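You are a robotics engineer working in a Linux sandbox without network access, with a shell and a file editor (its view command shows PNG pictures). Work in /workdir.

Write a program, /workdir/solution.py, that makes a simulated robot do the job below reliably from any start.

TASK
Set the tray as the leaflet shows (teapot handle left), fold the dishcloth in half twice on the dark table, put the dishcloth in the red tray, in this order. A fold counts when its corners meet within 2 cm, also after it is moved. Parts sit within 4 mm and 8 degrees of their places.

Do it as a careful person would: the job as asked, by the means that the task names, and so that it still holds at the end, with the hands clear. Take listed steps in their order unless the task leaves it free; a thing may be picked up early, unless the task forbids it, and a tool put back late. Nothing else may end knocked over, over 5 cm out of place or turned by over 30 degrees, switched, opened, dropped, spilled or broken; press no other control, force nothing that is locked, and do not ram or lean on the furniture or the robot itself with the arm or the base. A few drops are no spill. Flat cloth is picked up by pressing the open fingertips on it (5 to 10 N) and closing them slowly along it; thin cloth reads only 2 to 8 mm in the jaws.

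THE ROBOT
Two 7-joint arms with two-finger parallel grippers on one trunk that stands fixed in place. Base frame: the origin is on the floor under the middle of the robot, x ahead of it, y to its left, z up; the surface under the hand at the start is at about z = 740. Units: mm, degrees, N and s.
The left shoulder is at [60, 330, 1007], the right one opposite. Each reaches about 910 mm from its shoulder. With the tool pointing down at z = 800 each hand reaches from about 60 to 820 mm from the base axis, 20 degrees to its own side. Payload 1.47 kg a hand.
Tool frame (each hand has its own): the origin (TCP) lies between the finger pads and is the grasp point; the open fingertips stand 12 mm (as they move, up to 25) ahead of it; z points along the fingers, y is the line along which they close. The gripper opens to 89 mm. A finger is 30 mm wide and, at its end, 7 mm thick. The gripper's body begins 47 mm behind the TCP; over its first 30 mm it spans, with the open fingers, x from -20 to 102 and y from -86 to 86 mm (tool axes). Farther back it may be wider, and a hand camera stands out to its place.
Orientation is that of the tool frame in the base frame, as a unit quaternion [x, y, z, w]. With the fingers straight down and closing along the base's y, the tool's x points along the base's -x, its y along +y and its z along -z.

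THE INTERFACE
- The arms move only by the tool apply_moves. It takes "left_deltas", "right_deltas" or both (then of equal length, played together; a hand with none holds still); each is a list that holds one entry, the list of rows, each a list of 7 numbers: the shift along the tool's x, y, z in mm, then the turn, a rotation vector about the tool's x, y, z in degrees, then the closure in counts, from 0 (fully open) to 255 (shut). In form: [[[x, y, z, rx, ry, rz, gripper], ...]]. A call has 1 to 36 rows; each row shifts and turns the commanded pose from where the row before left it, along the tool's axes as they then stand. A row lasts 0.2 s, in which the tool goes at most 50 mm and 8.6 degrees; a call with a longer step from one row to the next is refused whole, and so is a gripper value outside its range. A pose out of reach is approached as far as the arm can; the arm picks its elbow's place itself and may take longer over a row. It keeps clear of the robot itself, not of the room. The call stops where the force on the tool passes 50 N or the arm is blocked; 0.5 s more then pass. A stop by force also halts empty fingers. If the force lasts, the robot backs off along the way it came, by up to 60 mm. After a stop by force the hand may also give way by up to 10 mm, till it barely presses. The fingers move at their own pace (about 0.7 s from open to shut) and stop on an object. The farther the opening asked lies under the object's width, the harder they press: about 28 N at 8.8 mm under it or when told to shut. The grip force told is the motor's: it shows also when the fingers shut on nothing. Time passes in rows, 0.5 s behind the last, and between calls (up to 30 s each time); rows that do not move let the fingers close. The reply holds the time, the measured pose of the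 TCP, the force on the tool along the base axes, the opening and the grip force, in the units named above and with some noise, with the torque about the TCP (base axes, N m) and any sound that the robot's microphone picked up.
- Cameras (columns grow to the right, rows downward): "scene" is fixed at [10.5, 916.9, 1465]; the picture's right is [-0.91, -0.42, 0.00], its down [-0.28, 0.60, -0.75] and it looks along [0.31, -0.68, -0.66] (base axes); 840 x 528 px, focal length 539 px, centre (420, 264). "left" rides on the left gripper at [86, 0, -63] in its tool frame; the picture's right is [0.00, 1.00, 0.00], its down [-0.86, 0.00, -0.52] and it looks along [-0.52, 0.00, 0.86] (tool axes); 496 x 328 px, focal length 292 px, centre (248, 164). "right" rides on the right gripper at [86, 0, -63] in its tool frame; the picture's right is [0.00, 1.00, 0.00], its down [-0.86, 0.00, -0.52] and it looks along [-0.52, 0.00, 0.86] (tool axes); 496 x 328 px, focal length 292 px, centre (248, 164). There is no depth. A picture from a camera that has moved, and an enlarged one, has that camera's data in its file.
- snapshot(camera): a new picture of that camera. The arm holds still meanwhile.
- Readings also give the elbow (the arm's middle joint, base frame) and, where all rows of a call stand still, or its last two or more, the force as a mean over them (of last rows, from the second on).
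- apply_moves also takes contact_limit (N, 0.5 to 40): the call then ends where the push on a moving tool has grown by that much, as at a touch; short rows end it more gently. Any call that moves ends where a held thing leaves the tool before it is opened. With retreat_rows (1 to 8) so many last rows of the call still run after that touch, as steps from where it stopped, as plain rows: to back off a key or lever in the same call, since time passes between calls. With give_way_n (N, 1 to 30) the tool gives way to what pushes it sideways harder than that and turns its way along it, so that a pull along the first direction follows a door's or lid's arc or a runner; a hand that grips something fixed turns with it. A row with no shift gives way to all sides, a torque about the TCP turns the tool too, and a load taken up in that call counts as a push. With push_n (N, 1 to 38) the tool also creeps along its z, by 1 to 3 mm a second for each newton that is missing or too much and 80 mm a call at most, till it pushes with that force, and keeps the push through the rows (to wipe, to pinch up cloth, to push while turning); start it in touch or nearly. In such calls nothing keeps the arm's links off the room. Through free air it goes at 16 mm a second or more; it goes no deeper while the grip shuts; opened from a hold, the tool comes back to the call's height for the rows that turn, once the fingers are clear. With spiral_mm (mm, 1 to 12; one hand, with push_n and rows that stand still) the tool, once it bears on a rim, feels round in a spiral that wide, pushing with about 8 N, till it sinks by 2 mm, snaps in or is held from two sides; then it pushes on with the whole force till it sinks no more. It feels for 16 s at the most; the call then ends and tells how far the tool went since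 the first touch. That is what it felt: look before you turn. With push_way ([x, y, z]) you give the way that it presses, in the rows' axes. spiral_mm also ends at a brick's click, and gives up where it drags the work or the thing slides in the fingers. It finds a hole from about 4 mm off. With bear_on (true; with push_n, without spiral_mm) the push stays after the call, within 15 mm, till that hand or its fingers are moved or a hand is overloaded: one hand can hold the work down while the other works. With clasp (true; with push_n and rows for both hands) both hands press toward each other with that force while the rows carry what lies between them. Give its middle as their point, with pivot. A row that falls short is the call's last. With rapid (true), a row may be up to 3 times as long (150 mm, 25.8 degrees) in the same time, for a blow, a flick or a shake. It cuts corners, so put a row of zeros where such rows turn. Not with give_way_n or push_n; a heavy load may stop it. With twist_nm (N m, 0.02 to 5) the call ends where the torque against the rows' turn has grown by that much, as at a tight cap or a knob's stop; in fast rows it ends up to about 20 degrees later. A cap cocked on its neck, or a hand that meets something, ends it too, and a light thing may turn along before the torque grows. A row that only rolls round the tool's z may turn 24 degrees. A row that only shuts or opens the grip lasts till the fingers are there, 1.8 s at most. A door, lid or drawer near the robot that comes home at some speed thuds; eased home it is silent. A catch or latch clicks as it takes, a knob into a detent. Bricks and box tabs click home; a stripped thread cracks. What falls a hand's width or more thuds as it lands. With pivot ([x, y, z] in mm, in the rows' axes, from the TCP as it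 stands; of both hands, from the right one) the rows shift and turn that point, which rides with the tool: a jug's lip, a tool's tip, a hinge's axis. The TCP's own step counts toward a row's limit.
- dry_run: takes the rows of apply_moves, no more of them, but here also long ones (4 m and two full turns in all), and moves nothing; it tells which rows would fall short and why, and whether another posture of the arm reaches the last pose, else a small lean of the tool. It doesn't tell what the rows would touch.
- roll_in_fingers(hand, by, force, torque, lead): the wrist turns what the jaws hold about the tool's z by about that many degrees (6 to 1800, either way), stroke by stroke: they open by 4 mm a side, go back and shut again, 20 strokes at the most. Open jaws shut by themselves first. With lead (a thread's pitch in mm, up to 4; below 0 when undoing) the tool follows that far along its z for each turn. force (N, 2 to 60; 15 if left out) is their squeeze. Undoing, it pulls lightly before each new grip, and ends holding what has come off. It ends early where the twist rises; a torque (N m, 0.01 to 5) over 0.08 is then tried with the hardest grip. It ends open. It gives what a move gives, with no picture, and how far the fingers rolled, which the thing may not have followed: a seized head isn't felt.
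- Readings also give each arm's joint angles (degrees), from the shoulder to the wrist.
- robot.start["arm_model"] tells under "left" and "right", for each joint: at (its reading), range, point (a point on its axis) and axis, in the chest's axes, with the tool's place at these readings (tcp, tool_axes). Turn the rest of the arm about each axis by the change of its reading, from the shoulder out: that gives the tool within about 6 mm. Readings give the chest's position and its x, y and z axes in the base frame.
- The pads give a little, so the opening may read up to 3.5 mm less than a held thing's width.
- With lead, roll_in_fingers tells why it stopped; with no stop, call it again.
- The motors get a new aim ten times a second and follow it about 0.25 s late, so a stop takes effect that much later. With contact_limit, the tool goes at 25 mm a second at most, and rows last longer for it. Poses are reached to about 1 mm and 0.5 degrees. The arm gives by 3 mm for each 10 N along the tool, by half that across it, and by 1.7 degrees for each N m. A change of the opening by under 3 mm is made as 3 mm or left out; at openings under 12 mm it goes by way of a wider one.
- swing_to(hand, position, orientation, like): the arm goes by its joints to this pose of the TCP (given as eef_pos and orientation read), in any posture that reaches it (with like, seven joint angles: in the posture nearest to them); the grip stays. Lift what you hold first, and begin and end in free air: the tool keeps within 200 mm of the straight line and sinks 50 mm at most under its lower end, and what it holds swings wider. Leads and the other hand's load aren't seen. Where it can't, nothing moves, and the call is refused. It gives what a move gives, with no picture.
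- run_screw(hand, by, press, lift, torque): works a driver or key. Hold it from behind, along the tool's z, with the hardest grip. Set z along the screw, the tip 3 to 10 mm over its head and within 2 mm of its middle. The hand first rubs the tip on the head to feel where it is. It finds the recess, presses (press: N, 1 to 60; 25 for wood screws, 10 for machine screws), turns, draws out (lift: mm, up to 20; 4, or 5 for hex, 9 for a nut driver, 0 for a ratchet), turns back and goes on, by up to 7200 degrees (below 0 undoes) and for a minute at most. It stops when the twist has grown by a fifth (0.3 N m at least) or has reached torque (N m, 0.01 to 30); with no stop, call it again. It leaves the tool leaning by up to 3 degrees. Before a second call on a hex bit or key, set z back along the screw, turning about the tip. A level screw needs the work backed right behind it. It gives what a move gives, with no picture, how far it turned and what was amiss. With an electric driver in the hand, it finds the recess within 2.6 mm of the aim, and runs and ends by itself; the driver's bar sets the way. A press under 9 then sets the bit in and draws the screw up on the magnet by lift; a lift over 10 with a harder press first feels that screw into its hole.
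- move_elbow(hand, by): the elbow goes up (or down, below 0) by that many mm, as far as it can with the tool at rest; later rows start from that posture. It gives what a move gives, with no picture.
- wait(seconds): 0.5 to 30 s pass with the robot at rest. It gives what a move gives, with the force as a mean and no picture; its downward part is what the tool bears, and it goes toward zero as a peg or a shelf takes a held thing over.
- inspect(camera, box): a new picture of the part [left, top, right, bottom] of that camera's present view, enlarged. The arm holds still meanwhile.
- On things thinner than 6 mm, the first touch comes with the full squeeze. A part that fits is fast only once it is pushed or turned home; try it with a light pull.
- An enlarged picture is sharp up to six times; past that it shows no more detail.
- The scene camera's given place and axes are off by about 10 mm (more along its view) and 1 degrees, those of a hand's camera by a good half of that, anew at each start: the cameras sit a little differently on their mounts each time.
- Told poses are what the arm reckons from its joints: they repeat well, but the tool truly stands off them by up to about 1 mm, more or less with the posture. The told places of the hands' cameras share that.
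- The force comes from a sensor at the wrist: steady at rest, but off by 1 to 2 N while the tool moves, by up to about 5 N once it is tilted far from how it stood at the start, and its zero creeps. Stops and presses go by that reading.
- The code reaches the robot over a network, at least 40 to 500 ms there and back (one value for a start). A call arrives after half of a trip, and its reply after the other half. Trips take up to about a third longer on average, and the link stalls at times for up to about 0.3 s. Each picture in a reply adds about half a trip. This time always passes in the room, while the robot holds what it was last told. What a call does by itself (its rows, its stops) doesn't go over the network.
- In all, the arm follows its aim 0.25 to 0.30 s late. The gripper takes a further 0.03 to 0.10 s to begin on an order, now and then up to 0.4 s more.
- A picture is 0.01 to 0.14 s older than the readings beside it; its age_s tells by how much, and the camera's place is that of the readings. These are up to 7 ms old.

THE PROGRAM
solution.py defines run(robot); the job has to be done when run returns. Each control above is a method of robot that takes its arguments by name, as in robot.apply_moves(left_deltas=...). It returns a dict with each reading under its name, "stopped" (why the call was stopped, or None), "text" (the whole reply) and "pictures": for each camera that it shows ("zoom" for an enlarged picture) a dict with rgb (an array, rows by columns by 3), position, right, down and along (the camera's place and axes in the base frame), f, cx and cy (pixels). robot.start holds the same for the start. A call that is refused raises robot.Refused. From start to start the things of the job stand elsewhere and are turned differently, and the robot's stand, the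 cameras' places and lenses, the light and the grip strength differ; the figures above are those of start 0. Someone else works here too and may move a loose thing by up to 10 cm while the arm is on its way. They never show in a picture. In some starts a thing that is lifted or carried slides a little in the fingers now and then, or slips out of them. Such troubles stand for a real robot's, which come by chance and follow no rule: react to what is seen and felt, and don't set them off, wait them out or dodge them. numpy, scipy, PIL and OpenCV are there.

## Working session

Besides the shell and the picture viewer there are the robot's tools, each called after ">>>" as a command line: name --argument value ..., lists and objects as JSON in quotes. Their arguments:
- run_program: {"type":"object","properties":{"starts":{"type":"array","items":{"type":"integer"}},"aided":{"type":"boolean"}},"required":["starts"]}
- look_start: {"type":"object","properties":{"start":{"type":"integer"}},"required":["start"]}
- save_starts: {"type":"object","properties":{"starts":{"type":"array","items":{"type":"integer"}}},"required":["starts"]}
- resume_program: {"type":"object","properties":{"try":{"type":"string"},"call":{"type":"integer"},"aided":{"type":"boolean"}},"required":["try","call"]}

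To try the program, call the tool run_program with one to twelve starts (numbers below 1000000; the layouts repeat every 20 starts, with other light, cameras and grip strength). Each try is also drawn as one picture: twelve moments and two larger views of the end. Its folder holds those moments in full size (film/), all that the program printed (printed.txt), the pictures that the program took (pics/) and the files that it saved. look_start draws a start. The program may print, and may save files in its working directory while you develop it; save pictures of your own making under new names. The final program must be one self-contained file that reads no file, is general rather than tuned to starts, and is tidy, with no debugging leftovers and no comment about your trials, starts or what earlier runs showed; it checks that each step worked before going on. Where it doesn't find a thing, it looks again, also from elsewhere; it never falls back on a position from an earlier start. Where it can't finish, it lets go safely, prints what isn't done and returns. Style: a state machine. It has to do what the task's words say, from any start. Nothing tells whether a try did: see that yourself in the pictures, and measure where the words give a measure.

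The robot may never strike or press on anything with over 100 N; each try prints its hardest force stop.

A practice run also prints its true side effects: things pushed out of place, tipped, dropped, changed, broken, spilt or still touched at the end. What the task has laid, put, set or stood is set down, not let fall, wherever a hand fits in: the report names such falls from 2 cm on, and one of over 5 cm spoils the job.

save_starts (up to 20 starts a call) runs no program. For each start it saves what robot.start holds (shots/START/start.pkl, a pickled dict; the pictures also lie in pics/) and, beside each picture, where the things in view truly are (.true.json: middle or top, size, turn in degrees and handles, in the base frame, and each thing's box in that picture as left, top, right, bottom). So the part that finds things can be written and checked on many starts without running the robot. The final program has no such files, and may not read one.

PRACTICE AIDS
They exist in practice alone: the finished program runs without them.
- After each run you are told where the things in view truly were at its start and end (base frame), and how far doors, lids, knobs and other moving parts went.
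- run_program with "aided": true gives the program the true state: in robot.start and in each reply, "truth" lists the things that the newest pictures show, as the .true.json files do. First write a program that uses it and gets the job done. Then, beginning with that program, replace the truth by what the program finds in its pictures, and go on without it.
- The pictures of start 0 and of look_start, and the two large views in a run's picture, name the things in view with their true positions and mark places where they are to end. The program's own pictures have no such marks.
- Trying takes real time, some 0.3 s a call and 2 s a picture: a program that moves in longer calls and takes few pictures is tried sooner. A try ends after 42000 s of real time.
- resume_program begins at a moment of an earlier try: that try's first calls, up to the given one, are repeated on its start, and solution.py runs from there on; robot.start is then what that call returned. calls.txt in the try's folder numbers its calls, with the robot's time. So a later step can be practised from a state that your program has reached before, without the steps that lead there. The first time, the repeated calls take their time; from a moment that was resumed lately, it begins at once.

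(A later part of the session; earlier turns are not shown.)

```bash
cd /workdir; cat src/f_fold.py
```

```text
# ---------------------------------------------------------------- folding the cloth

class ClothFolding:
    """The states in which both hands fold the dishcloth and lay it in the red tray. Each returns the next.

    The first fold hangs the cloth from its middle line and draws it out double, its open edge toward the robot.
    The second turns the right half over the left, so that all four corners lie at the near left.
    """

    HEM = 46.5              # how much of the edge is gathered for the second fold
    LANDING = 56.0          # how far beyond the fingers that edge comes to lie
    LEFT_REACH = (335, -312)    # the farthest spot at which the left hand can take an edge

    def __init__(self, rig, table, then):
        self.rig, self.left, self.right, self.table, self.then = rig, rig.left, rig.right, table, then
        self.sheet = self.flat = self.hands = None
        self.folds, self.pulls, self.in_tray = 0, 0, False

    def look_at(self, target, distance, yaw):
        return look_at(self.right, at(target, TABLE), distance, yaw, self.table.hulls())

    def measure(self, near, distance, height, yaws=(180, 120, 240)):
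        """Looks at the cloth, from elsewhere if need be, till a view shows all of it."""
        for farther, yaw in enumerate(yaws):
            view = self.look_at(near, distance + 50 * farther, yaw)
            sheet = view and find_sheet(view, near, TABLE + height)
            if sheet and sheet.whole:
                self.sheet = sheet
                return sheet
            near = sheet.centre if sheet else near
        raise Trouble('the dishcloth was not seen whole')

    def travel(self, arm, goal, width):
        travel(arm, goal, self.table.hulls(), width=width)

    def withdraw_left(self):
        pose = self.left.pose
        self.left.move(pose.raised_to(max(pose.p[2], TABLE + 120)).shifted([-15, 50, 0]),
                       Pose(np.array([max(pose.p[0], 360), max(pose.p[1] + 200, 180), TABLE + 220]), pose.yaw))

    def check_leaflet(self):
        """Sees where the leaflet stands by now, since both hands are to work beside it."""
        with suppress(Trouble):
            self.table.locate_leaflet(self.left)
        self.left.go_to_rest()
        return self.find_cloth

    def find_cloth(self):
        tray = self.table.tray.centre
        for spot in ((450, tray[1] - 350), (450, tray[1] - 550), (620, tray[1] - 350), (400, tray[1] - 200)):
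            view = self.look_at(spot, 500, 120)
            self.sheet = view and find_sheet(view, spot)
            if self.sheet:
                return self.find_red_tray if self.right.calibrated else self.fit_camera
        raise Trouble('the dishcloth was not found')

    def fit_camera(self):
        """Looks at the pattern from three sides, which shows how the camera sits on the hand."""
        near = self.sheet.centre
        views = [self.look_at(near + X * ahead, distance, yaw)
                 for ahead, distance, yaw in ((0, 440, 270), (20, 480, 180), (60, 440, 90))]
        sightings = [(view, find_sheet(view, near)) for view in views if view]
        sightings = [(view, sheet) for view, sheet in sightings if sheet]
        if len(sightings) > 1:
            calibrate_on_cloth(self.right, *zip(*sightings))
        if not self.right.calibrated:
            raise Trouble("the dishcloth's pattern was not seen well")
        return self.find_red_tray

    def locate_red_tray(self):
        known, cloth = self.table.red_tray, self.sheet.centre
        for spot in (known.centre if known else cloth - Y * 270, cloth - Y * 330, cloth + [150, -270, 0]):
            view = self.look_at(spot, 430, 180)
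            red = view and find_red_tray(view, spot)
            if red:
                self.table.red_tray = red
                return red
        raise Trouble('the red tray was not found')

    def find_red_tray(self):
        self.locate_red_tray()
        return self.assess

    def assess(self):
        """Tells from the cloth's size how far the folding has got."""
        sheet = self.measure(self.sheet.centre + X * 60, 440, 1.5, (90, 180, 270))
        if sheet.size.min() > 230 and (not self.flat or sheet.measures(self.flat.size, 35, 15)):
            if clearance(sheet.edge, self.table.leaflet.hull()) < 0 and self.pulls < 3:
                return self.free_cloth
            self.flat, self.folds = self.flat or sheet, 0
            return self.take_middle
        if not self.flat:
            raise Trouble('the dishcloth does not lie open')
        if self.table.red_tray.holds(sheet.centre[None]):
            return self.check_in_tray
        return self.check_double if sheet.size[1] > 0.75 * self.flat.size[1] else self.check_stack

    def free_cloth(self):
        """Slides the cloth out from under the leaflet's foot, which the right hand keeps from coming along."""
        sheet, leaflet = self.sheet, self.table.leaflet
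        away = -way(leaflet.turn)
        stop = Hold(leaflet.foot_near(sheet.centre) + away * 10, leaflet.turn + 180, 22)
        drag = Hands(self.rig, {self.left: Hold(sheet.ends(stop.p, away)[1] - away * 30, leaflet.turn)})
        self.pulls += 1
        self.travel(self.right, stop.pose(70, 0, away * 20), 0)
        self.right.must(stop.pose(4, 0, away * 20), stop.pose(4), pace=5, contact_limit=6)
        self.travel(self.left, drag.holds[self.left].pose(60, 70), 70)
        drag.must(lambda arm, hold: [hold.pose(4, 70)], pace=8, hold=1)
        drag.press(10, 5)
        drag.move(lambda arm, hold: [arm.pose.shifted(away * 30)], pace=4, hold=1, push_n=10, bear_on=True)
        drag.rise(60)
        self.withdraw_left()
        self.right.move(stop.pose(70, 0, away * 30), pace=15)
        return self.assess

    def take_middle(self):
        """Pinches both ends of the middle line."""
        sheet = self.sheet
        right, left = (sheet.middle(end + sheet.y * inward, sheet.x) - sheet.x * 2
                       for end, inward in zip(sheet.ends(sheet.centre, sheet.y), (22, -22)))
        yaw = heading(left - right)
        self.hands = Hands(self.rig, {self.right: Hold(right, yaw), self.left: Hold(left, yaw)})
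        for arm, hold in self.hands.holds.items():
            self.travel(arm, hold.pose(100, 46), 46)
        self.confirm_unmoved()
        self.hands.pinch(46)
        if not self.hands.have_cloth():
            raise Trouble('the fingers did not get hold of the dishcloth')
        return self.lay_double

    def confirm_unmoved(self):
        """Sees, from over the cloth, that its squares still are where they were measured."""
        squares = blue_squares(Plan(self.right.look(), self.sheet.centre, 220))
        gaps = np.linalg.norm(squares[:, None] - self.sheet.squares, axis=2)
        if not len(squares) or np.percentile(gaps.min(1), 70) > 8:
            raise Trouble('the dishcloth is not where it was')

    def lay_double(self):
        """Lifts the cloth till both halves hang, and draws them out on the table beside the red tray."""
        hands, red, length = self.hands, self.table.red_tray, self.sheet.size[0] / 2 - 27
        half = apart(*(hold.p for hold in hands.holds.values())) / 2
        x = min(red.centre[0] - 85, self.LEFT_REACH[0]) + 140
        y = max(red.hull()[:, 1].max() + 44, self.LEFT_REACH[1]) + self.sheet.size[1] / 2
        hands.holds = {self.right: Hold(at((x, y - half), TABLE), 90), self.left: Hold(at((x, y + half), TABLE), 90)}
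        run = X * (1.15 * length + 25)
        hands.must(lambda arm, hold: [arm.pose.raised_to(hold.pose(length + 15).p[2]), hold.pose(length + 15, 0, -run)],
                   pace=25, hold=4)
        hands.must(lambda arm, hold: [hold.pose(length - 15, 0, X * 40 - run), hold.pose(10)], pace=18, hold=1)
        hands.move(lambda arm, hold: [Step(width=25), Step(rows=2), arm.pose.shifted([25, 0, 12]),
                                      arm.pose.shifted([30, 0, 80])], pace=15)
        self.withdraw_left()
        self.sheet.centre = at((x - 70, y), TABLE)
        return self.check_double

    def check_double(self):
        """Halves that are out of line make the outline longer or wider than half the cloth."""
        sheet = self.measure(self.sheet.centre, 340, 3)
        self.folds = int(sheet.measures(self.flat.size / [2, 1], (8, 30), (15, 22)))
        if not self.folds:
            raise Trouble("the first fold's corners do not meet")
        return self.take_edge

    def take_edge(self):
        """Grips the right edge, the right hand by the crease and the left by the loose corners."""
        sheet, hem = self.sheet, self.HEM
        near, far = sheet.ends(sheet.centre - sheet.y * 105, sheet.x)
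        holds = {self.right: Hold(sheet.ends(far - sheet.x * 25, sheet.y)[0] + sheet.y * hem, sheet.turn + 180, -14),
                 self.left: Hold(sheet.ends(near + sheet.x * 28, sheet.y)[0] + sheet.y * hem, sheet.turn)}
        self.hands = grip = EdgeGrip(self.rig, holds, -sheet.y, hem + 7, 2)
        self.travel(self.right, grip.over(self.right, 100), grip.opening)
        self.travel(self.left, grip.over(self.left, 110).shifted(Y * 150), grip.opening)
        self.left.move(grip.over(self.left, 100))
        self.confirm_unmoved()
        grip.take()
        if grip.have_cloth() and self.left.width > 3.3:
            grip.must(lambda arm, hold: [hold.pose(25, 0, sheet.y * 15), hold.pose(48, 0, sheet.y * 45)], pace=12, hold=2)
            if cloth_share(self.left.look(), holds[self.left].p - sheet.y * 12, holds[self.left].p + sheet.y * 85) < 0.1:
                return self.turn_over
            grip.move(lambda arm, hold: [hold.pose(25, 0, sheet.y * 15)], pace=12)
        grip.give_back()
        raise Trouble('the fingers did not get both plies of the dishcloth')

    def turn_over(self):
        """Carries the edge over the left half, which slides a little meanwhile.

        Each hand aims by its corner of that half, and holds back if its end of the crease rolls past the middle.
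        """
        sheet, hands, x, y = self.sheet, self.hands, self.sheet.x, self.sheet.y
        half = apart(*sheet.ends(sheet.centre, y)) / 2
        hands.holds = {arm: hold._replace(p=sheet.ends(hold.p, y)[1] - y * self.LANDING)
                       for arm, hold in hands.holds.items()}
        corners = {self.left: sheet.corner(-1, 1), self.right: sheet.corner(1, 1)}
        short = dict.fromkeys(corners, 17.0)
        hands.must(lambda arm, hold: [hold.pose(48, 0, -y * short[arm])], pace=12, hold=2)
        for _ in range(4):
            for arm, outward, leeway in ((self.left, -x, 3), (self.right, x, 10)):
                view = arm.look()
                slide = corner_slide(view, corners[arm], outward, y)
                corners[arm] = corners[arm] + slide
                hands.holds[arm] = hands.holds[arm].moved(y * (slide @ y))
                if arm is self.left:
                    hands.shift(x * (slide @ x))
                past = corner_slide(view, at(corners[arm] - y * half, TABLE + 8), outward, -y) @ y
                short[arm] = np.clip(short[arm] + np.clip(past - leeway, -7, 4), 0, 18)
            hands.must(lambda arm, hold: [hold.pose(48, 0, -y * short[arm])], pace=8, hold=2)
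        hands.holds = {arm: hold.moved(y * (10 - short[arm])) for arm, hold in hands.holds.items()}
        hands.must(lambda arm, hold: [hold.pose(15)], pace=8, hold=1)
        return self.smooth

    def smooth(self):
        """Opens the jaws forward, brushes the gathered edge over with the trailing fingers and strokes it flat."""
        hands, x, y = self.hands, self.sheet.x, self.sheet.y
        corner = Hold(hands.holds[self.left].p + y * 20 + x * 10, self.sheet.turn + 90)
        hands.move(lambda arm, hold: [Step(hold.pose(15, w, y * (w - 4) / 2), w) for w in (14, 24, 35, 46)],
                   pace=12, hold=2)
        hands.move(lambda arm, hold: [hold.pose(11, 46, y * 21), hold.pose(11, 46, y * 36),
                                      Step(hold.pose(13, 24, y * 50), 24, 5)], pace=6, hold=1)
        hands.shift(-y * 30)
        hands.stroke_flat(y)
        self.right.move(self.right.pose.shifted([40, -220, 120]))
        self.left.move(Step(corner.pose(50, 44), 44))
        Hands(self.rig, {self.left: corner}).knead()
        self.withdraw_left()
        self.sheet.centre = self.sheet.centre + y * self.sheet.size[1] / 4
        return self.check_stack

    def top_corner(self):
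        """The corner of the stack's top ply, known by its pattern."""
        flat, sheet = self.flat, self.sheet
        margin = flat.corner(1, -1) - flat.last_square(1, -1)
        return sheet.last_square(-1, 1) - turned(margin, sheet.turn - flat.turn)

    def stagger(self):
        """The way from the top ply's corner to that of the whole stack."""
        return self.sheet.corner(-1, 1) - self.top_corner()

    def is_neat(self):
        return self.sheet.measures(self.flat.size / 2, 25, 26) and np.linalg.norm(self.stagger()) < 20

    def check_stack(self):
        self.measure(self.sheet.centre, 330, 9)
        self.folds = 1 + self.is_neat()
        return self.take_stack

    def take_stack(self):
        """Takes the second crease by its faces. The jaws shut evenly on its loop, so that no ply is dragged."""
        sheet, arm = self.sheet, self.right
        self.locate_red_tray()
        crease = sheet.ends(sheet.centre, sheet.y)[0]

        def step(depth, width, height):
            return Step(leaning(at(crease + sheet.y * depth, TABLE + height), width, sheet.turn + 180, 42), width)

        self.travel(arm, step(-14, 34, 80).pose, 34)
        self.confirm_unmoved()
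        arm.must(step(-14, 34, 6), pace=15, hold=2)
        arm.move(step(-14, 34, -6), pace=1, contact_limit=3)
        level = arm.pose.p[2] - step(-14, 34, 0).pose.p[2] + 0.8
        arm.move(step(-14, 34, level), step(5, 15, level), step(20, 0, level), pace=3, hold=3)
        if arm.width < 2:
            raise Trouble('the fingers did not get hold of the folded dishcloth')
        return self.lay_in_tray

    def lay_in_tray(self):
        """Draws the stack over the tray's rim and sets its crease down by the far side."""
        red, arm = self.table.red_tray, self.right

        def pose(behind, height, lean, width=0):
            return leaning(red.centre + turned([0, behind, height], red.turn), width, red.turn + 180, lean)

        arm.must(pose(190, 58, 42), pose(95, 62, 42), pose(20, 56, 42), pose(-45, 42, 30), pace=12, hold=1)
        arm.move(pose(-60, 22, 15), pose(-60, 12, 15), pace=5, contact_limit=8)
        arm.move(Step(arm.pose.shifted(pose(0, 0, 15, 25).p - pose(0, 0, 15).p), 25, 3),
                 pose(-73, 40, 15, 25), pose(-80, 80, 10, 25), pace=6, hold=1)
        self.sheet.centre = red.centre
        return self.knead

    def knead(self):
        """Ruffles the corners across the bend that the grip has left in them, which lays them flat."""
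        sheet, red, arm = self.measure(self.sheet.centre, 330, 14), self.locate_red_tray(), self.right
        spot = turned(sheet.corner(-1, 1) + sheet.x * 38 - sheet.y * 28 - red.centre, -red.turn)
        hold = Hold(red.centre + turned(np.clip(spot, -64, 64), red.turn), sheet.turn + 90)
        self.travel(arm, hold.pose(50, 44), 44)
        Hands(self.rig, {arm: hold}).knead()
        return self.check_in_tray

    def check_in_tray(self):
        sheet = self.measure(self.sheet.centre, 330, 14)
        self.in_tray = self.locate_red_tray().holds(sheet.edge)
        self.folds = min(self.folds, 1 + self.is_neat())
        return self.then

    def left_undone(self):
        steps = (("the first fold's corners do not meet", self.folds > 0),
                 ("the second fold's corners do not meet", self.folds > 1),
                 ('the dishcloth is not in the red tray', self.in_tray))
        return [lack for lack, done in steps if not done]

    def let_go(self):
        """Lowers cloth that is still held, opens the fingers and lifts both hands clear."""
        holding = [arm for arm in (self.left, self.right) if arm.asked < 1 < arm.width]
        if holding:
            self.rig.move({arm: [arm.pose.raised_to(TABLE + 40)] for arm in holding}, pace=5, contact_limit=8)
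            self.rig.move({arm: [Step(width=40)] for arm in holding}, hold=3)
        self.rig.move({arm: [arm.pose.raised_to(max(arm.pose.p[2], TABLE + 140))] for arm in (self.left, self.right)}, pace=20)
        if self.left.pose.p[1] < 170:
            self.withdraw_left()

    def recover(self):
        self.let_go()
        self.right.go_to_rest()
        return self.check_leaflet
```

```bash
cd /workdir; cat src/d_cloth.py
```

```text
# ---------------------------------------------------------------- seeing the cloth

def blueness(plan):
    rgb = plan.blur(plan.rgb, 0.8) + 8
    return np.log(rgb[..., 2] / rgb[..., 0])


def blue_squares(plan):
    """The dark squares of the check pattern: the largest group of blue spots at the pattern's pitch."""
    blue = blueness(plan)
    spots = plan.blur(blue, 2.5) - plan.blur(blue, 7)
    inside = cv2.erode(plan.seen.astype(np.uint8), plan.disc(8), borderValue=0) > 0
    cells = plan.peaks(np.where(inside & (plan.blur(blue, 2.5) > 0.2), spots, 0), 0.12, 9)
    if len(cells) < 6:
        return np.zeros((0, 3))
    gaps = np.linalg.norm(cells[:, None] - cells, axis=2) * plan.scale
    linked = (abs(gaps - 30) < 6).astype(int)
    linked *= ((linked @ linked * (abs(gaps - 42) < 7)) >= 2).any(1)
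    groups = connected_components(linked * linked.T, directed=False)[1]
    cells = cells[groups == np.bincount(groups).argmax()]
    i, j = cells.T
    steps = [(spots[i + a, j + b] - spots[i - a, j - b])
             / (4 * spots[i, j] - 2 * spots[i + a, j + b] - 2 * spots[i - a, j - b]) for a, b in ((1, 0), (0, 1))]
    return plan.place(cells + np.clip(np.transpose(steps), -0.5, 0.5))


class Sheet:
    """The cloth's outline, with the rectangle round it: x and y are that rectangle's axes."""

    def __init__(self, edge, squares, whole):
        self.edge, self.squares, self.whole = edge, squares, whole
        centre, _, angle = cv2.minAreaRect(edge[:, :2].astype(np.float32))
        self.centre, self.turn = at(centre, edge[0, 2]), (angle + 45) % 90 - 45
        self.x, self.y = way(self.turn), way(self.turn + 90)
        self.size = np.array([np.ptp(edge @ self.x), np.ptp(edge @ self.y)])

    def ends(self, point, axis):
        """Where the line through the point along the axis leaves the cloth, behind and ahead."""
        along, aside = (self.edge - point) @ axis, (self.edge - point) @ np.cross(Z, axis)
        along = along[abs(aside) < abs(aside).min() + 10]
        middle = (along.min() + along.max()) / 2
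        return point + axis * np.median(along[along <= middle]), point + axis * np.median(along[along >= middle])

    def middle(self, point, axis):
        return np.mean(self.ends(point, axis), axis=0)

    def corner(self, sx, sy):
        """The outline's corner on the side of these signs of x and y."""
        return self.edge[(self.edge @ (sx * self.x + sy * self.y)).argmax()]

    def last_square(self, sx, sy):
        """Where the top ply's last row of squares meets its last column, on the side of these signs."""
        axes = np.array([sx * self.x, sy * self.y])
        spots = (self.squares - self.centre) @ axes.T
        last = spots[spots.sum(1).argmax()]
        return self.centre + spots[np.linalg.norm(spots - last, axis=1) < 50].max(0) @ axes

    def trimmed_edge(self):
        """The outline without what merely touches the cloth: each side ends where a good part of it ends."""
        pattern = Sheet(self.squares, self.squares, True)
        axes = np.array([pattern.x, pattern.y])
        reaches = [[(self.ends(square, axis) - pattern.centre) @ axis for axis in axes] for square in self.squares]
        behind, ahead = np.percentile(np.abs(reaches), 25, axis=0).T + 3
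        return pattern.centre + np.clip((self.edge - pattern.centre) @ axes.T, -behind, ahead) @ axes

    def measures(self, size, under, over):
        return bool(np.all((self.size > size - under) & (self.size < size + over)))


def find_sheet(view, near, z=TABLE + 1.5):
    """The cloth as this view shows it, or None."""
    plan = Plan(view, at(near, z), 330)
    squares = blue_squares(plan)
    if len(squares) < 6:
        return None
    checked = np.zeros(plan.seen.shape, np.uint8)
    cv2.fillConvexPoly(checked, cv2.convexHull(plan.cell(squares)[:, ::-1].astype(np.int32)), 1)
    blue, light = blueness(plan), plan.rgb.mean(2)
    white, bright = np.percentile(blue[checked > 0], 15), np.median(light[checked > 0])
    around = cv2.dilate(checked, plan.disc(70)) & plan.seen
    ground = np.median(blue[(around > 0) & (blue < white - 0.15)])
    mask = around & (blue > white - min((white - ground) / 2, 0.35)) & (light > 0.3 * bright)
    mask = cv2.morphologyEx(mask, cv2.MORPH_OPEN, plan.disc(3))
    labels = cv2.connectedComponents(mask, connectivity=4)[1]
    mask = (labels == np.bincount(labels[(checked & mask) > 0]).argmax()).astype(np.uint8)
    contour = max(cv2.findContours(mask, cv2.RETR_EXTERNAL, cv2.CHAIN_APPROX_NONE)[0], key=len)[:, 0, ::-1]
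    hidden = cv2.dilate(1 - around, plan.disc(3))

    def sheet_with(edge):
        return Sheet(edge, squares, hidden[tuple(np.clip(plan.cell(edge), 0, len(hidden) - 1).T)].mean() < 0.02)

    sheet = sheet_with(plan.place(contour))
    return sheet if sheet.whole else sheet_with(sheet.trimmed_edge())


def calibrate_on_cloth(arm, views, sheets):
    """Fits the camera's mount to the pattern's squares, seen in several views of the whole cloth."""
    marks = sheets[0].squares - sheets[0].centre
    sightings = []
    for view, sheet in zip(views, sheets):
        gaps = np.linalg.norm((sheet.squares - sheet.centre)[:, None] - marks, axis=2)
        good = gaps.min(1) < 11
        sightings.append((view, gaps.argmin(1)[good], view.project(sheet.squares[good]), sheet.centre[2]))
    calibrate(arm, sightings)


def corner_slide(view, near, x, y):
    """How far the cloth's corner that points along x + y has slid from near; nought where it doesn't show."""
    plan = Plan(view, near, 60, 0.5)
    offsets = plan.place(np.indices(plan.seen.shape).transpose(1, 2, 0)) - near
    along_x, along_y = offsets @ x, offsets @ y
    tone = plan.blur(shade(plan.rgb, 2 * BLUE - 1.5 * RED), 0.6)
    cloth, table = plan.seen & (along_x < -15) & (along_y < -12), plan.seen & (abs(along_x - 25) < 10)
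    if min(cloth.sum(), table.sum()) < 200 or np.median(tone[cloth]) < np.median(tone[table]) + 0.3:
        return 0 * X
    mask = plan.seen & (tone > (np.median(tone[cloth]) + np.median(tone[table])) / 2)
    labels = cv2.connectedComponents(cv2.morphologyEx(mask.astype(np.uint8), cv2.MORPH_OPEN, plan.disc(1)))[1]
    mask = labels == np.bincount(labels[cloth], labels[cloth] > 0).argmax()
    offset = offsets[mask][(along_x + along_y)[mask].argmax()]
    return offset if np.linalg.norm(offset) < 35 else 0 * X


def cloth_share(view, spot, sample):
    """How much of the table round the spot has the colour that the cloth has round the sample."""
    here, there = (Plan(view, p, 30) for p in (spot, sample))
    white = np.percentile(blueness(there)[there.seen], 25)
    return float(np.mean(blueness(here)[here.seen] > white - 0.18))


class RedTray(NamedTuple):
    centre: np.ndarray
    turn: float

    HALF, HEIGHT = np.array([120.0, 100.0]), 30.0

    def hull(self):
        rim = turned(rectangle(self.HALF - 4)[0][::3], self.turn) + self.centre
        return np.array([(x, y, 5, TABLE + self.HEIGHT) for x, y, _ in rim])

    def holds(self, points):
        return bool(np.all(abs(turned(points - self.centre, -self.turn)[:, :2]) < self.HALF))


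def find_red_tray(view, near):
    """The red tray as this view shows it, or None."""
    slopes = Slopes(Plan(view, at(near, TABLE + RedTray.HEIGHT), 400, 2.5), RED - GREEN)
    score, centre, turn = slopes.best(*rectangle(RedTray.HALF), range(-90, 90, 2))
    return RedTray(at(centre, TABLE), turn) if score > 0.5 else None


# ---------------------------------------------------------------- handling the cloth

class Hold(NamedTuple):
    """Where and how a hand holds the cloth; p is the spot under the fingertips."""
    p: np.ndarray
    yaw: float
    pitch: float = 0.0

    def moved(self, by):
        return self._replace(p=self.p + by)

    def pose(self, height, width=0.0, shift=0.0, roll=0.0):
        """The pose with the lowest edge of the fingertips this high over the table."""
        point = at(self.p + shift, TABLE + height + 15 * abs(np.sin(np.radians(self.pitch))))
        return tips_at(point, width, self.yaw, self.pitch, roll)


def leaning(point, width, yaw, lean):
    """The pose of a hand that leans to one side, with its lower fingertip resting on the point."""
    width = max(width, 4)
    pose = tips_at(point, width, yaw, roll=-lean)
    return pose.shifted(Z * 7 * np.sin(np.radians(lean)) - pose.axes[:, 1] * width / 2)


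class Hands:
    """One hand or both, each with its hold, moving as one."""

    def __init__(self, rig, holds):
        self.rig, self.holds = rig, holds

    def move(self, steps, **options):
        """Runs steps(arm, hold) on each arm."""
        return self.rig.move({arm: steps(arm, hold) for arm, hold in self.holds.items()}, **options)

    def must(self, steps, **options):
        self.rig.must({arm: steps(arm, hold) for arm, hold in self.holds.items()}, **options)

    def shift(self, by):
        self.holds = {arm: hold.moved(by) for arm, hold in self.holds.items()}

    def press(self, force, rows):
        self.move(lambda arm, hold: [Step(rows=rows)], push_n=force, bear_on=True)

    def rise(self, by, pace=15):
        self.move(lambda arm, hold: [arm.pose.shifted(Z * by)], pace=pace, hold=1)

    def have_cloth(self, least=1.0):
        return all(least < arm.width < 16 for arm in self.holds)

    def rub(self, widths, force):
        """Takes the jaws through these openings while the fingertips keep pressing on the cloth."""
        def steps(arm, _):
            return [Step(arm.pose.shifted(Z * (fingertip(max(w, 14)) - fingertip(arm.asked))), w) for w in widths]

        self.move(steps, hold=2, push_n=force, bear_on=True)

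    def pinch(self, opening):
        """Gathers a single ply into a ridge under each hand, shuts on it and lifts it a little."""
        self.must(lambda arm, hold: [Step(hold.pose(40, opening), opening)], hold=2)
        self.must(lambda arm, hold: [hold.pose(4, opening)], pace=8, hold=1)
        self.press(7, 3)
        self.rub([*np.linspace(opening, 14, int((opening - 14) / 6) + 2)[1:], 0], 7)
        self.move(lambda arm, hold: [hold.pose(35)], pace=15, hold=1)

    def stroke_flat(self, toward, lean=5.7, force=5):
        """Pins the cloth with one finger of each hand while the other opens over it, rising as it goes."""
        def shut(hold, height):
            return Step(hold.pose(height, roll=lean * np.sign(way(hold.yaw + 90) @ toward)), 0)

        def opened(arm, width):
            ahead = arm.pose.axes[:, 2] * (fingertip(0) - fingertip(width))
            return Step(arm.pose.shifted(ahead + (toward + Z * np.radians(lean)) * width / 2), width)

        self.move(lambda arm, hold: [arm.pose.shifted(Z * 37), shut(hold, 50)], pace=25, hold=1)
        self.move(lambda arm, hold: [shut(hold, 10)], pace=10, hold=1)
        self.press(force, 5)
        self.move(lambda arm, hold: [opened(arm, width) for width in np.linspace(14, 70, 9)],
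                  hold=2, push_n=force, bear_on=True)
        self.rise(40, 12)

    def knead(self):
        """Ruffles the cloth under the open jaws and draws it out again, which takes a curl out of it."""
        if not self.move(lambda arm, hold: [hold.pose(18, 44)], pace=5, contact_limit=6):
            self.press(4, 10)
            self.rub((36, 28, 20, 28, 36, 44), 4)
        self.rise(60)


class EdgeGrip(Hands):
    """A grip on all plies of an edge, of which a plain pinch takes only the top one.

    One finger stays on the cloth at the hold. The other starts on the table beyond the edge, which lies toward out,
    and shoves the edge up into an arch between the jaws.
    """

    FORCE, OUTER_SHARE = 10.0, 0.3

    def __init__(self, rig, holds, out, opening, plies):
        super().__init__(rig, holds)
        self.out, self.opening, self.plies = out, opening, plies
        self.drop = dict.fromkeys(holds, 0.85 * plies)      # how far the outer fingertip stands below the inner

    def roll(self, arm, width):
        side = np.sign(way(self.holds[arm].yaw + 90) @ self.out)
        return float(-side * np.degrees(self.drop[arm] / (max(width, 20) + 7)))

    def over(self, arm, height):
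        return self.holds[arm].pose(height, self.opening, self.out * self.opening / 2, self.roll(arm, self.opening))

    def outer_share(self, arm, unloaded):
        """The share of the hand's push that its outer finger bears."""
        force, torque = np.array([arm.reading('force'), arm.reading('ft_torque')]) - unloaded
        torque = torque * 1000 - np.cross(arm.pose.axes[:, 2] * fingertip(arm.width), force)
        return 0.5 + torque @ np.cross(self.out, Z) / max(force[2], 1) / (arm.width + 7)

    def bear_down(self):
        """Presses the open fingers down, and rolls each hand till both its fingers bear."""
        self.must(lambda arm, hold: [Step(self.over(arm, 25), self.opening)], hold=2)
        self.must(lambda arm, hold: [self.over(arm, 2 * self.plies + 4)], pace=8, hold=3)
        unloaded = {arm: [arm.reading('force'), arm.reading('ft_torque')] for arm in self.holds}
        self.press(self.FORCE, 7)
        for _ in range(4):
            excess = {arm: self.outer_share(arm, unloaded[arm]) - self.OUTER_SHARE for arm in self.holds}
            uneven = [arm for arm in self.holds if abs(excess[arm]) >= 0.13]
            if not uneven:
                break
            before = {arm: self.roll(arm, self.opening) for arm in self.holds}
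            for arm in uneven:
                self.drop[arm] -= np.clip(2 * excess[arm], -0.8, 0.8)
            self.move(lambda arm, hold: [arm.pose.rolled(self.roll(arm, self.opening) - before[arm])],
                      hold=5, push_n=self.FORCE, bear_on=True)

    def stroke(self, widths, force):
        """Takes the jaws through these openings while the inner fingers stay where they are."""
        def step(arm, width):
            first, last = max(arm.asked, 4), max(width, 4)
            pose = arm.pose.rolled(self.roll(arm, last) - self.roll(arm, first))
            return Step(pose.shifted(arm.pose.axes[:, 2] * (fingertip(first) - fingertip(last))
                                     + self.out * (last - first) / 2), width)

        self.move(lambda arm, hold: [step(arm, width) for width in widths], hold=2, push_n=force, bear_on=True)

    def take(self):
        self.bear_down()
        last = 8 + 3 * self.plies
        self.stroke([*np.linspace(self.opening, last, int((self.opening - last) / 5) + 2)[1:], 0], self.FORCE)
        self.move(lambda arm, hold: [hold.pose(16 + 2 * self.plies)], pace=8, hold=2)

    def give_back(self):
        """Sets the edge down, lets the arch spring open and strokes it flat."""
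        height = 2 * self.plies + 4
        self.move(lambda arm, hold: [hold.pose(height)] + [Step(hold.pose(height, w, self.out * (w - 4) / 2), w)
                                                           for w in np.linspace(20, self.opening, 4)], pace=8, hold=3)
        self.shift(-self.out * 30)
        self.stroke_flat(self.out, lean=4)
```

```bash
cd /workdir; cat src/a_core.py src/g_run.py
```

```text
"""Sets the tea tray, folds the dishcloth twice and lays it in the red tray.

Lengths are in mm and angles in degrees, in the robot's base frame.
"""
from collections import Counter
from contextlib import suppress
from dataclasses import dataclass, replace
from typing import NamedTuple

import cv2
import numpy as np
from scipy.ndimage import gaussian_filter1d, maximum_filter1d
from scipy.optimize import least_squares
from scipy.sparse.csgraph import connected_components
from scipy.spatial.distance import cdist
from scipy.spatial.transform import Rotation

TABLE = 740.0
X, Y, Z = np.eye(3)


class Trouble(Exception):
    """A step did not go as it should. The remedy, if there is one at hand, is the state to go on with."""

    def __init__(self, what, remedy=None):
        super().__init__(what)
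        self.remedy = remedy


# ---------------------------------------------------------------- geometry

def way(angle):
    """The level unit vector at this angle from the base's x axis."""
    a = np.radians(angle)
    return np.stack([np.cos(a), np.sin(a), 0 * a], -1)


def heading(v):
    return float(np.degrees(np.arctan2(v[1], v[0])))


def wrap(angle):
    return (angle + 180) % 360 - 180


def at(p, z):
    return np.array([p[0], p[1], z], float)


def apart(p, q):
    """The level distance between two points."""
    return float(np.hypot(p[0] - q[0], p[1] - q[1]))


def turned(points, angle):
    return Rotation.from_euler('z', angle, degrees=True).apply(points)


@dataclass(frozen=True)
class Pose:
    """A pose of the tool. With all angles zero it points down, its camera toward the robot."""
    p: np.ndarray
    yaw: float
    pitch: float = 0.0
    roll: float = 0.0

    DOWN = np.diag([-1.0, 1.0, -1.0])

    @classmethod
    def read(cls, position, quaternion):
        turn = Rotation.from_matrix(Rotation.from_quat(quaternion).as_matrix() @ cls.DOWN)
        return cls(np.array(position, float), *turn.as_euler('ZYX', degrees=True))

    @property
    def axes(self):
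        return Rotation.from_euler('ZYX', [self.yaw, self.pitch, self.roll], degrees=True).as_matrix() @ self.DOWN

    def shifted(self, by):
        return replace(self, p=self.p + by)

    def raised_to(self, z):
        return replace(self, p=at(self.p, z))

    def rolled(self, by):
        return replace(self, roll=self.roll + by)

    def to_base(self, points):
        return np.asarray(points) @ self.axes.T + self.p


# ---------------------------------------------------------------- the hand

CAMERA_PLACE = np.array([86.0, 0.0, -63.0])
CAMERA_AIM = np.array([-0.385, 0.0, 0.923])     # toward the middle of what the fingers leave in sight
OPEN = 89.0


def fingertip(width):
    """How far the fingertips stand ahead of the TCP at this opening."""
    return float(np.interp(width, [0, 8, 19, 37, 54, 72, 89], [24.8, 25.5, 25.7, 24.8, 22.7, 18.7, 12.7]))


def tips_at(point, width, yaw, pitch=0.0, roll=0.0):
    """The pose that brings the middle of the fingertips to this point."""
    pose = Pose(np.asarray(point, float), yaw, pitch, roll)
    return pose.shifted(-pose.axes[:, 2] * fingertip(width))


def camera_at(target, distance, yaw, pitch, roll=0.0):
    """The pose from which the hand camera looks at the target."""
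    pose = Pose(np.asarray(target, float), yaw, pitch, roll)
    return pose.shifted(-pose.axes @ (CAMERA_PLACE + CAMERA_AIM * distance))


def finger_points(width):
    """Points on the outside of the finger on the tool's +y side."""
    return np.array([(x, width / 2 + y, fingertip(width) - back)
                     for back, thick in ((0, 8), (18, 17), (38, 30), (55, 40))
                     for x in (-15, 0, 15) for y in (0, thick)], float)


def hand_points(width):
    """Points on the outside of fingers, gripper body, camera and wrist, in the tool frame."""
    finger = finger_points(width)
    body = [(x, y, z) for z in (-47, -90) for x in np.linspace(-30, 102, 5) for y in np.linspace(-86, 86, 7)
            if abs(y) < 60 or x < 40]
    wrist = [65 * way(a) + z * Z for a in range(0, 360, 45) for z in (-130, -190, -250)]
    return np.vstack([finger, finger * [1, -1, 1], body, wrist])


class Step(NamedTuple):
    """One leg of a move: the pose and the opening to reach (None keeps them), in so many rows at least."""
    pose: Pose = None
    width: float = None
    rows: int = 1


class Arm:
    """One arm: its readings, its reach and the correction of its camera's mount."""

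    def __init__(self, rig, name, shoulder, rest, rest_joints):
        self.rig, self.name = rig, name
        self.shoulder, self.rest, self.rest_joints = np.array(shoulder, float), rest, rest_joints
        self.asked = OPEN
        self.mount, self.calibrated = np.zeros(6), False

    def reading(self, key):
        return self.rig.reply[f'{self.name}_{key}']

    @property
    def pose(self):
        return Pose.read(self.reading('eef_pos'), self.reading('orientation'))

    @property
    def width(self):
        return self.reading('gripper_width')

    def polar(self, pose):
        """Bearing and distance of the wrist from the shoulder, and the hand's turn against the bearing."""
        wrist = pose.p - 247 * pose.axes[:, 2] - self.shoulder
        return heading(wrist), float(np.hypot(*wrist[:2])), (pose.yaw - heading(wrist)) % 360

    def reaches(self, pose):
        _, radius, turn = self.polar(pose)
        rise = pose.p[2] - 247 * pose.axes[2, 2] - self.shoulder[2]
        return radius > 170 and 232 < np.hypot(radius, rise) < 685 and 30 <= turn <= 330

    def between(self, start, end, share):
        """The pose part way along a straight move; the wrist never turns through its stop."""
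        (a, _, turn_a), (b, _, turn_b) = self.polar(start), self.polar(end)
        return Pose(start.p + (end.p - start.p) * share, start.yaw + (b + turn_b - a - turn_a) * share,
                    start.pitch + (end.pitch - start.pitch) * share, start.roll + (end.roll - start.roll) * share)

    def route(self, start, end, legs=6):
        """Poses from start to end that keep the wrist away from the shoulder's axis."""
        poses = [self.between(start, end, k / legs) for k in range(1, legs)]
        least = min(245, self.polar(start)[1], self.polar(end)[1])
        return [q.shifted(way(self.polar(q)[0]) * max(0, least - self.polar(q)[1])) for q in poses] + [end]

    def move(self, *steps, **options):
        return self.rig.move({self: steps}, **options)

    def must(self, *steps, **options):
        self.rig.must({self: steps}, **options)

    def settle(self, pose):
        """Takes out what is left of the error at the end of a move."""
        for _ in range(2):
            if np.linalg.norm(self.pose.p - pose.p) > 0.5:
                self.move(pose, hold=1)

    def vantage(self, target, distance, yaw):
        """The pose in reach from which the camera looks most squarely down on the target."""
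        leans = sorted(((p, r) for p in range(-24, 25, 8) for r in range(-32, 33, 8)), key=lambda v: np.hypot(*v))
        for turn in (0, 30, -30, 60, -60):
            for pitch, roll in leans:
                pose = camera_at(target, distance, yaw + turn, 23 + pitch, roll)
                if self.reaches(pose):
                    return pose
        return None

    def go_to_rest(self):
        """Swings the empty hand, from free air, into the rest posture."""
        robot = self.rig.robot
        try:
            self.rig.reply = robot.swing_to(hand=self.name, position=self.rest.p.tolist(), like=self.rest_joints,
                                            orientation=Rotation.from_matrix(self.rest.axes).as_quat().tolist())
        except robot.Refused:
            self.move(*self.route(self.pose, self.rest))

    def look(self):
        reply = self.rig.robot.snapshot(camera=self.name)
        return View(reply['pictures'][self.name], self)


class Rig:
    """Both arms, and the moves that they make."""

    def __init__(self, robot):
        self.robot, self.reply = robot, robot.start
        self.left = Arm(self, 'left', (60, 330, 1007), Pose(np.array([420.0, 420, 1020]), 180),
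                        [-14, -21, 0, 129, 0, 72, -14])
        self.right = Arm(self, 'right', (60, -330, 1007), Pose(np.array([400.0, -520, 1020]), 150),
                         [-29, -17, 0, 126, 0, 71, 1])

    def rest(self):
        for arm in (self.right, self.left):
            arm.go_to_rest()

    def move(self, paths, pace=45.0, hold=0, **options):
        """Runs the arms' steps side by side, pace mm a row. Returns why the move stopped, if it did."""
        paths = {arm: [s if isinstance(s, Step) else Step(s) for s in steps] for arm, steps in paths.items()}
        poses = {arm: arm.pose for arm in paths}
        rows = {arm: [] for arm in paths}
        for steps in zip(*paths.values()):
            count = max(self._rows_needed(arm, poses[arm], step, pace) for arm, step in zip(paths, steps))
            for arm, step in zip(paths, steps):
                rows[arm] += self._rows(arm, poses[arm], step, count)
                poses[arm] = step.pose or poses[arm]
                arm.asked = arm.asked if step.width is None else step.width
        for arm in paths:
            rows[arm] += self._rows(arm, poses[arm], Step(), hold)
        for first in range(0, len(rows[arm]), 36):
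            self.reply = self.robot.apply_moves(
                **{f'{arm.name}_deltas': [rows[arm][first:first + 36]] for arm in paths}, **options)
            if self.reply['stopped']:
                return self.reply['stopped']
        if 'push_n' not in options and any(np.linalg.norm(arm.pose.p - poses[arm].p) > 12 for arm in paths):
            return 'the move fell short'
        return None

    def must(self, paths, **options):
        """A move that has to run to its end."""
        stop = self.move(paths, **options)
        if stop:
            raise Trouble(f'a move did not get through ({stop})')

    @staticmethod
    def _rows_needed(arm, start, step, pace):
        end = arm.between(start, step.pose or start, 1)
        turn = np.hypot(end.yaw - start.yaw, abs(end.pitch - start.pitch) + abs(end.roll - start.roll))
        return int(max(step.rows, np.ceil(np.linalg.norm(end.p - start.p) / pace), np.ceil(turn / 8)))

    @staticmethod
    def _rows(arm, start, step, count):
        rows, last = [], start
        for k in range(1, count + 1):
            pose = arm.between(start, step.pose or start, k / count)
            width = arm.asked if step.width is None else arm.asked + (step.width - arm.asked) * k / count
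            turn = Rotation.from_matrix(last.axes.T @ pose.axes).as_rotvec(degrees=True)
            closure = float(np.clip((OPEN - width) * 255 / OPEN, 0, 255))
            rows.append([*((pose.p - last.p) @ last.axes).tolist(), *turn.tolist(), closure])
            last = pose
        return rows


# ---------------------------------------------------------------- pictures

class View:
    """A picture of a hand camera, with the means to measure in it."""

    def __init__(self, picture, arm):
        self.arm, self.pose, self.width = arm, arm.pose, arm.width
        self.rgb = np.asarray(picture['rgb'], np.float32)
        self.told_place = np.array(picture['position'], float)
        self.told_axes = np.array([picture['right'], picture['down'], picture['along']], float)
        self.f, self.centre = picture['f'], np.array([picture['cx'] - 0.5, picture['cy'] - 0.5])
        self.clear = np.ones(self.rgb.shape[:2], np.uint8)
        for side in (1, -1):
            finger = self.project(self.pose.to_base(finger_points(self.width) * [1, side, 1]))
            cv2.fillConvexPoly(self.clear, cv2.convexHull(finger.astype(np.int32)), 0)
        self.clear = cv2.erode(self.clear, np.ones((9, 9), np.uint8))

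    def camera(self, mount=None):
        mount = self.arm.mount if mount is None else mount
        return (self.told_place + mount[:3] @ self.told_axes,
                Rotation.from_rotvec(mount[3:], degrees=True).as_matrix().T @ self.told_axes)

    def project(self, points):
        place, axes = self.camera()
        q = (np.asarray(points) - place) @ axes.T
        return q[..., :2] / np.maximum(q[..., 2:], 1) * self.f + self.centre

    def onto(self, pixels, z, mount=None):
        """Where the rays of these pixels meet the level z."""
        place, axes = self.camera(mount)
        rays = (np.asarray(pixels) - self.centre) / self.f @ axes[:2] + axes[2]
        return place + rays * ((z - place[2]) / rays[..., 2])[..., None]

    def colours(self, points):
        """The colours seen at a grid of points, and which of the points are in sight."""
        pixels = self.project(points).astype(np.float32)
        return (cv2.remap(self.rgb, pixels, None, cv2.INTER_LINEAR, borderMode=cv2.BORDER_REPLICATE),
                cv2.remap(self.clear, pixels, None, cv2.INTER_NEAREST) > 0)


class Plan:
    """A view redrawn from above, true to scale at the level of its centre. Rows run along x, columns along y."""

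    def __init__(self, view, centre, half, scale=1.0):
        self.origin, self.scale = np.asarray(centre, float) - [half, half, 0], scale
        count = int(2 * half / scale) + 1
        self.rgb, self.seen = view.colours(self.place(np.indices((count, count)).transpose(1, 2, 0)))

    def place(self, cells):
        return self.origin + np.asarray(cells) @ np.eye(2, 3) * self.scale

    def cell(self, points):
        return np.rint((np.asarray(points) - self.origin)[..., :2] / self.scale).astype(int)

    def blur(self, image, size):
        return cv2.GaussianBlur(np.asarray(image, np.float32), (0, 0), size / self.scale)

    def disc(self, radius):
        size = 2 * int(radius / self.scale) + 1
        return cv2.getStructuringElement(cv2.MORPH_ELLIPSE, (size, size))

    def peaks(self, image, least, spacing):
        """The cells where the image has a peak higher than least."""
        return np.argwhere((image >= cv2.dilate(image, self.disc(spacing))) & (image > least))


def calibrate(arm, sightings):
    """Fits the camera's mount so that all views agree.

    A sighting is a view with the ids, pixels and height of some marks.
    """
    ids = np.concatenate([s[1] for s in sightings])
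    count = np.maximum(np.bincount(ids), 1)

    def misfit(mount):
        spots = np.vstack([view.onto(pixels, z, mount) for view, _, pixels, z in sightings])
        return np.concatenate([spots[:, k] - (np.bincount(ids, spots[:, k]) / count)[ids] for k in (0, 1)]
                              + [mount[:3] * 0.03, mount[3:] * 0.35])

    fit = least_squares(misfit, arm.mount, loss='soft_l1', f_scale=0.4)
    if np.median(abs(fit.fun)) < 0.4 and abs(fit.x[:3]).max() < 40 and abs(fit.x[3:]).max() < 4:
        arm.mount, arm.calibrated = fit.x, True


# ---------------------------------------------------------------- the job

PATIENCE = 6    # how many troubles in a row are met before the job is given up


def run(robot):
    """Runs the states one after the other. After a trouble the hands let go, look again and go on from there."""
    rig, table = Rig(robot), Table()
    cloth = ClothFolding(rig, table, then=None)
    tea = TraySetting(rig, table, then=cloth.check_leaflet)
    state, troubles = tea.find_tray, Counter()
    rig.rest()
    while state:
        job = state.__self__
        try:
            state = state()
        except (Trouble, robot.Refused, ValueError, IndexError) as trouble:
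            print(f'{state.__name__}: {trouble}')
            stage = job, len(job.left_undone())
            troubles[stage] += 1
            if troubles[stage] > PATIENCE:
                with suppress(Trouble, robot.Refused):
                    job.let_go()
                break
            state = getattr(trouble, 'remedy', None) or job.recover
    rig.rest()
    undone = tea.left_undone() + cloth.left_undone()
    print('Not done: ' + '; '.join(undone) + '.' if undone else 'Done.')
```

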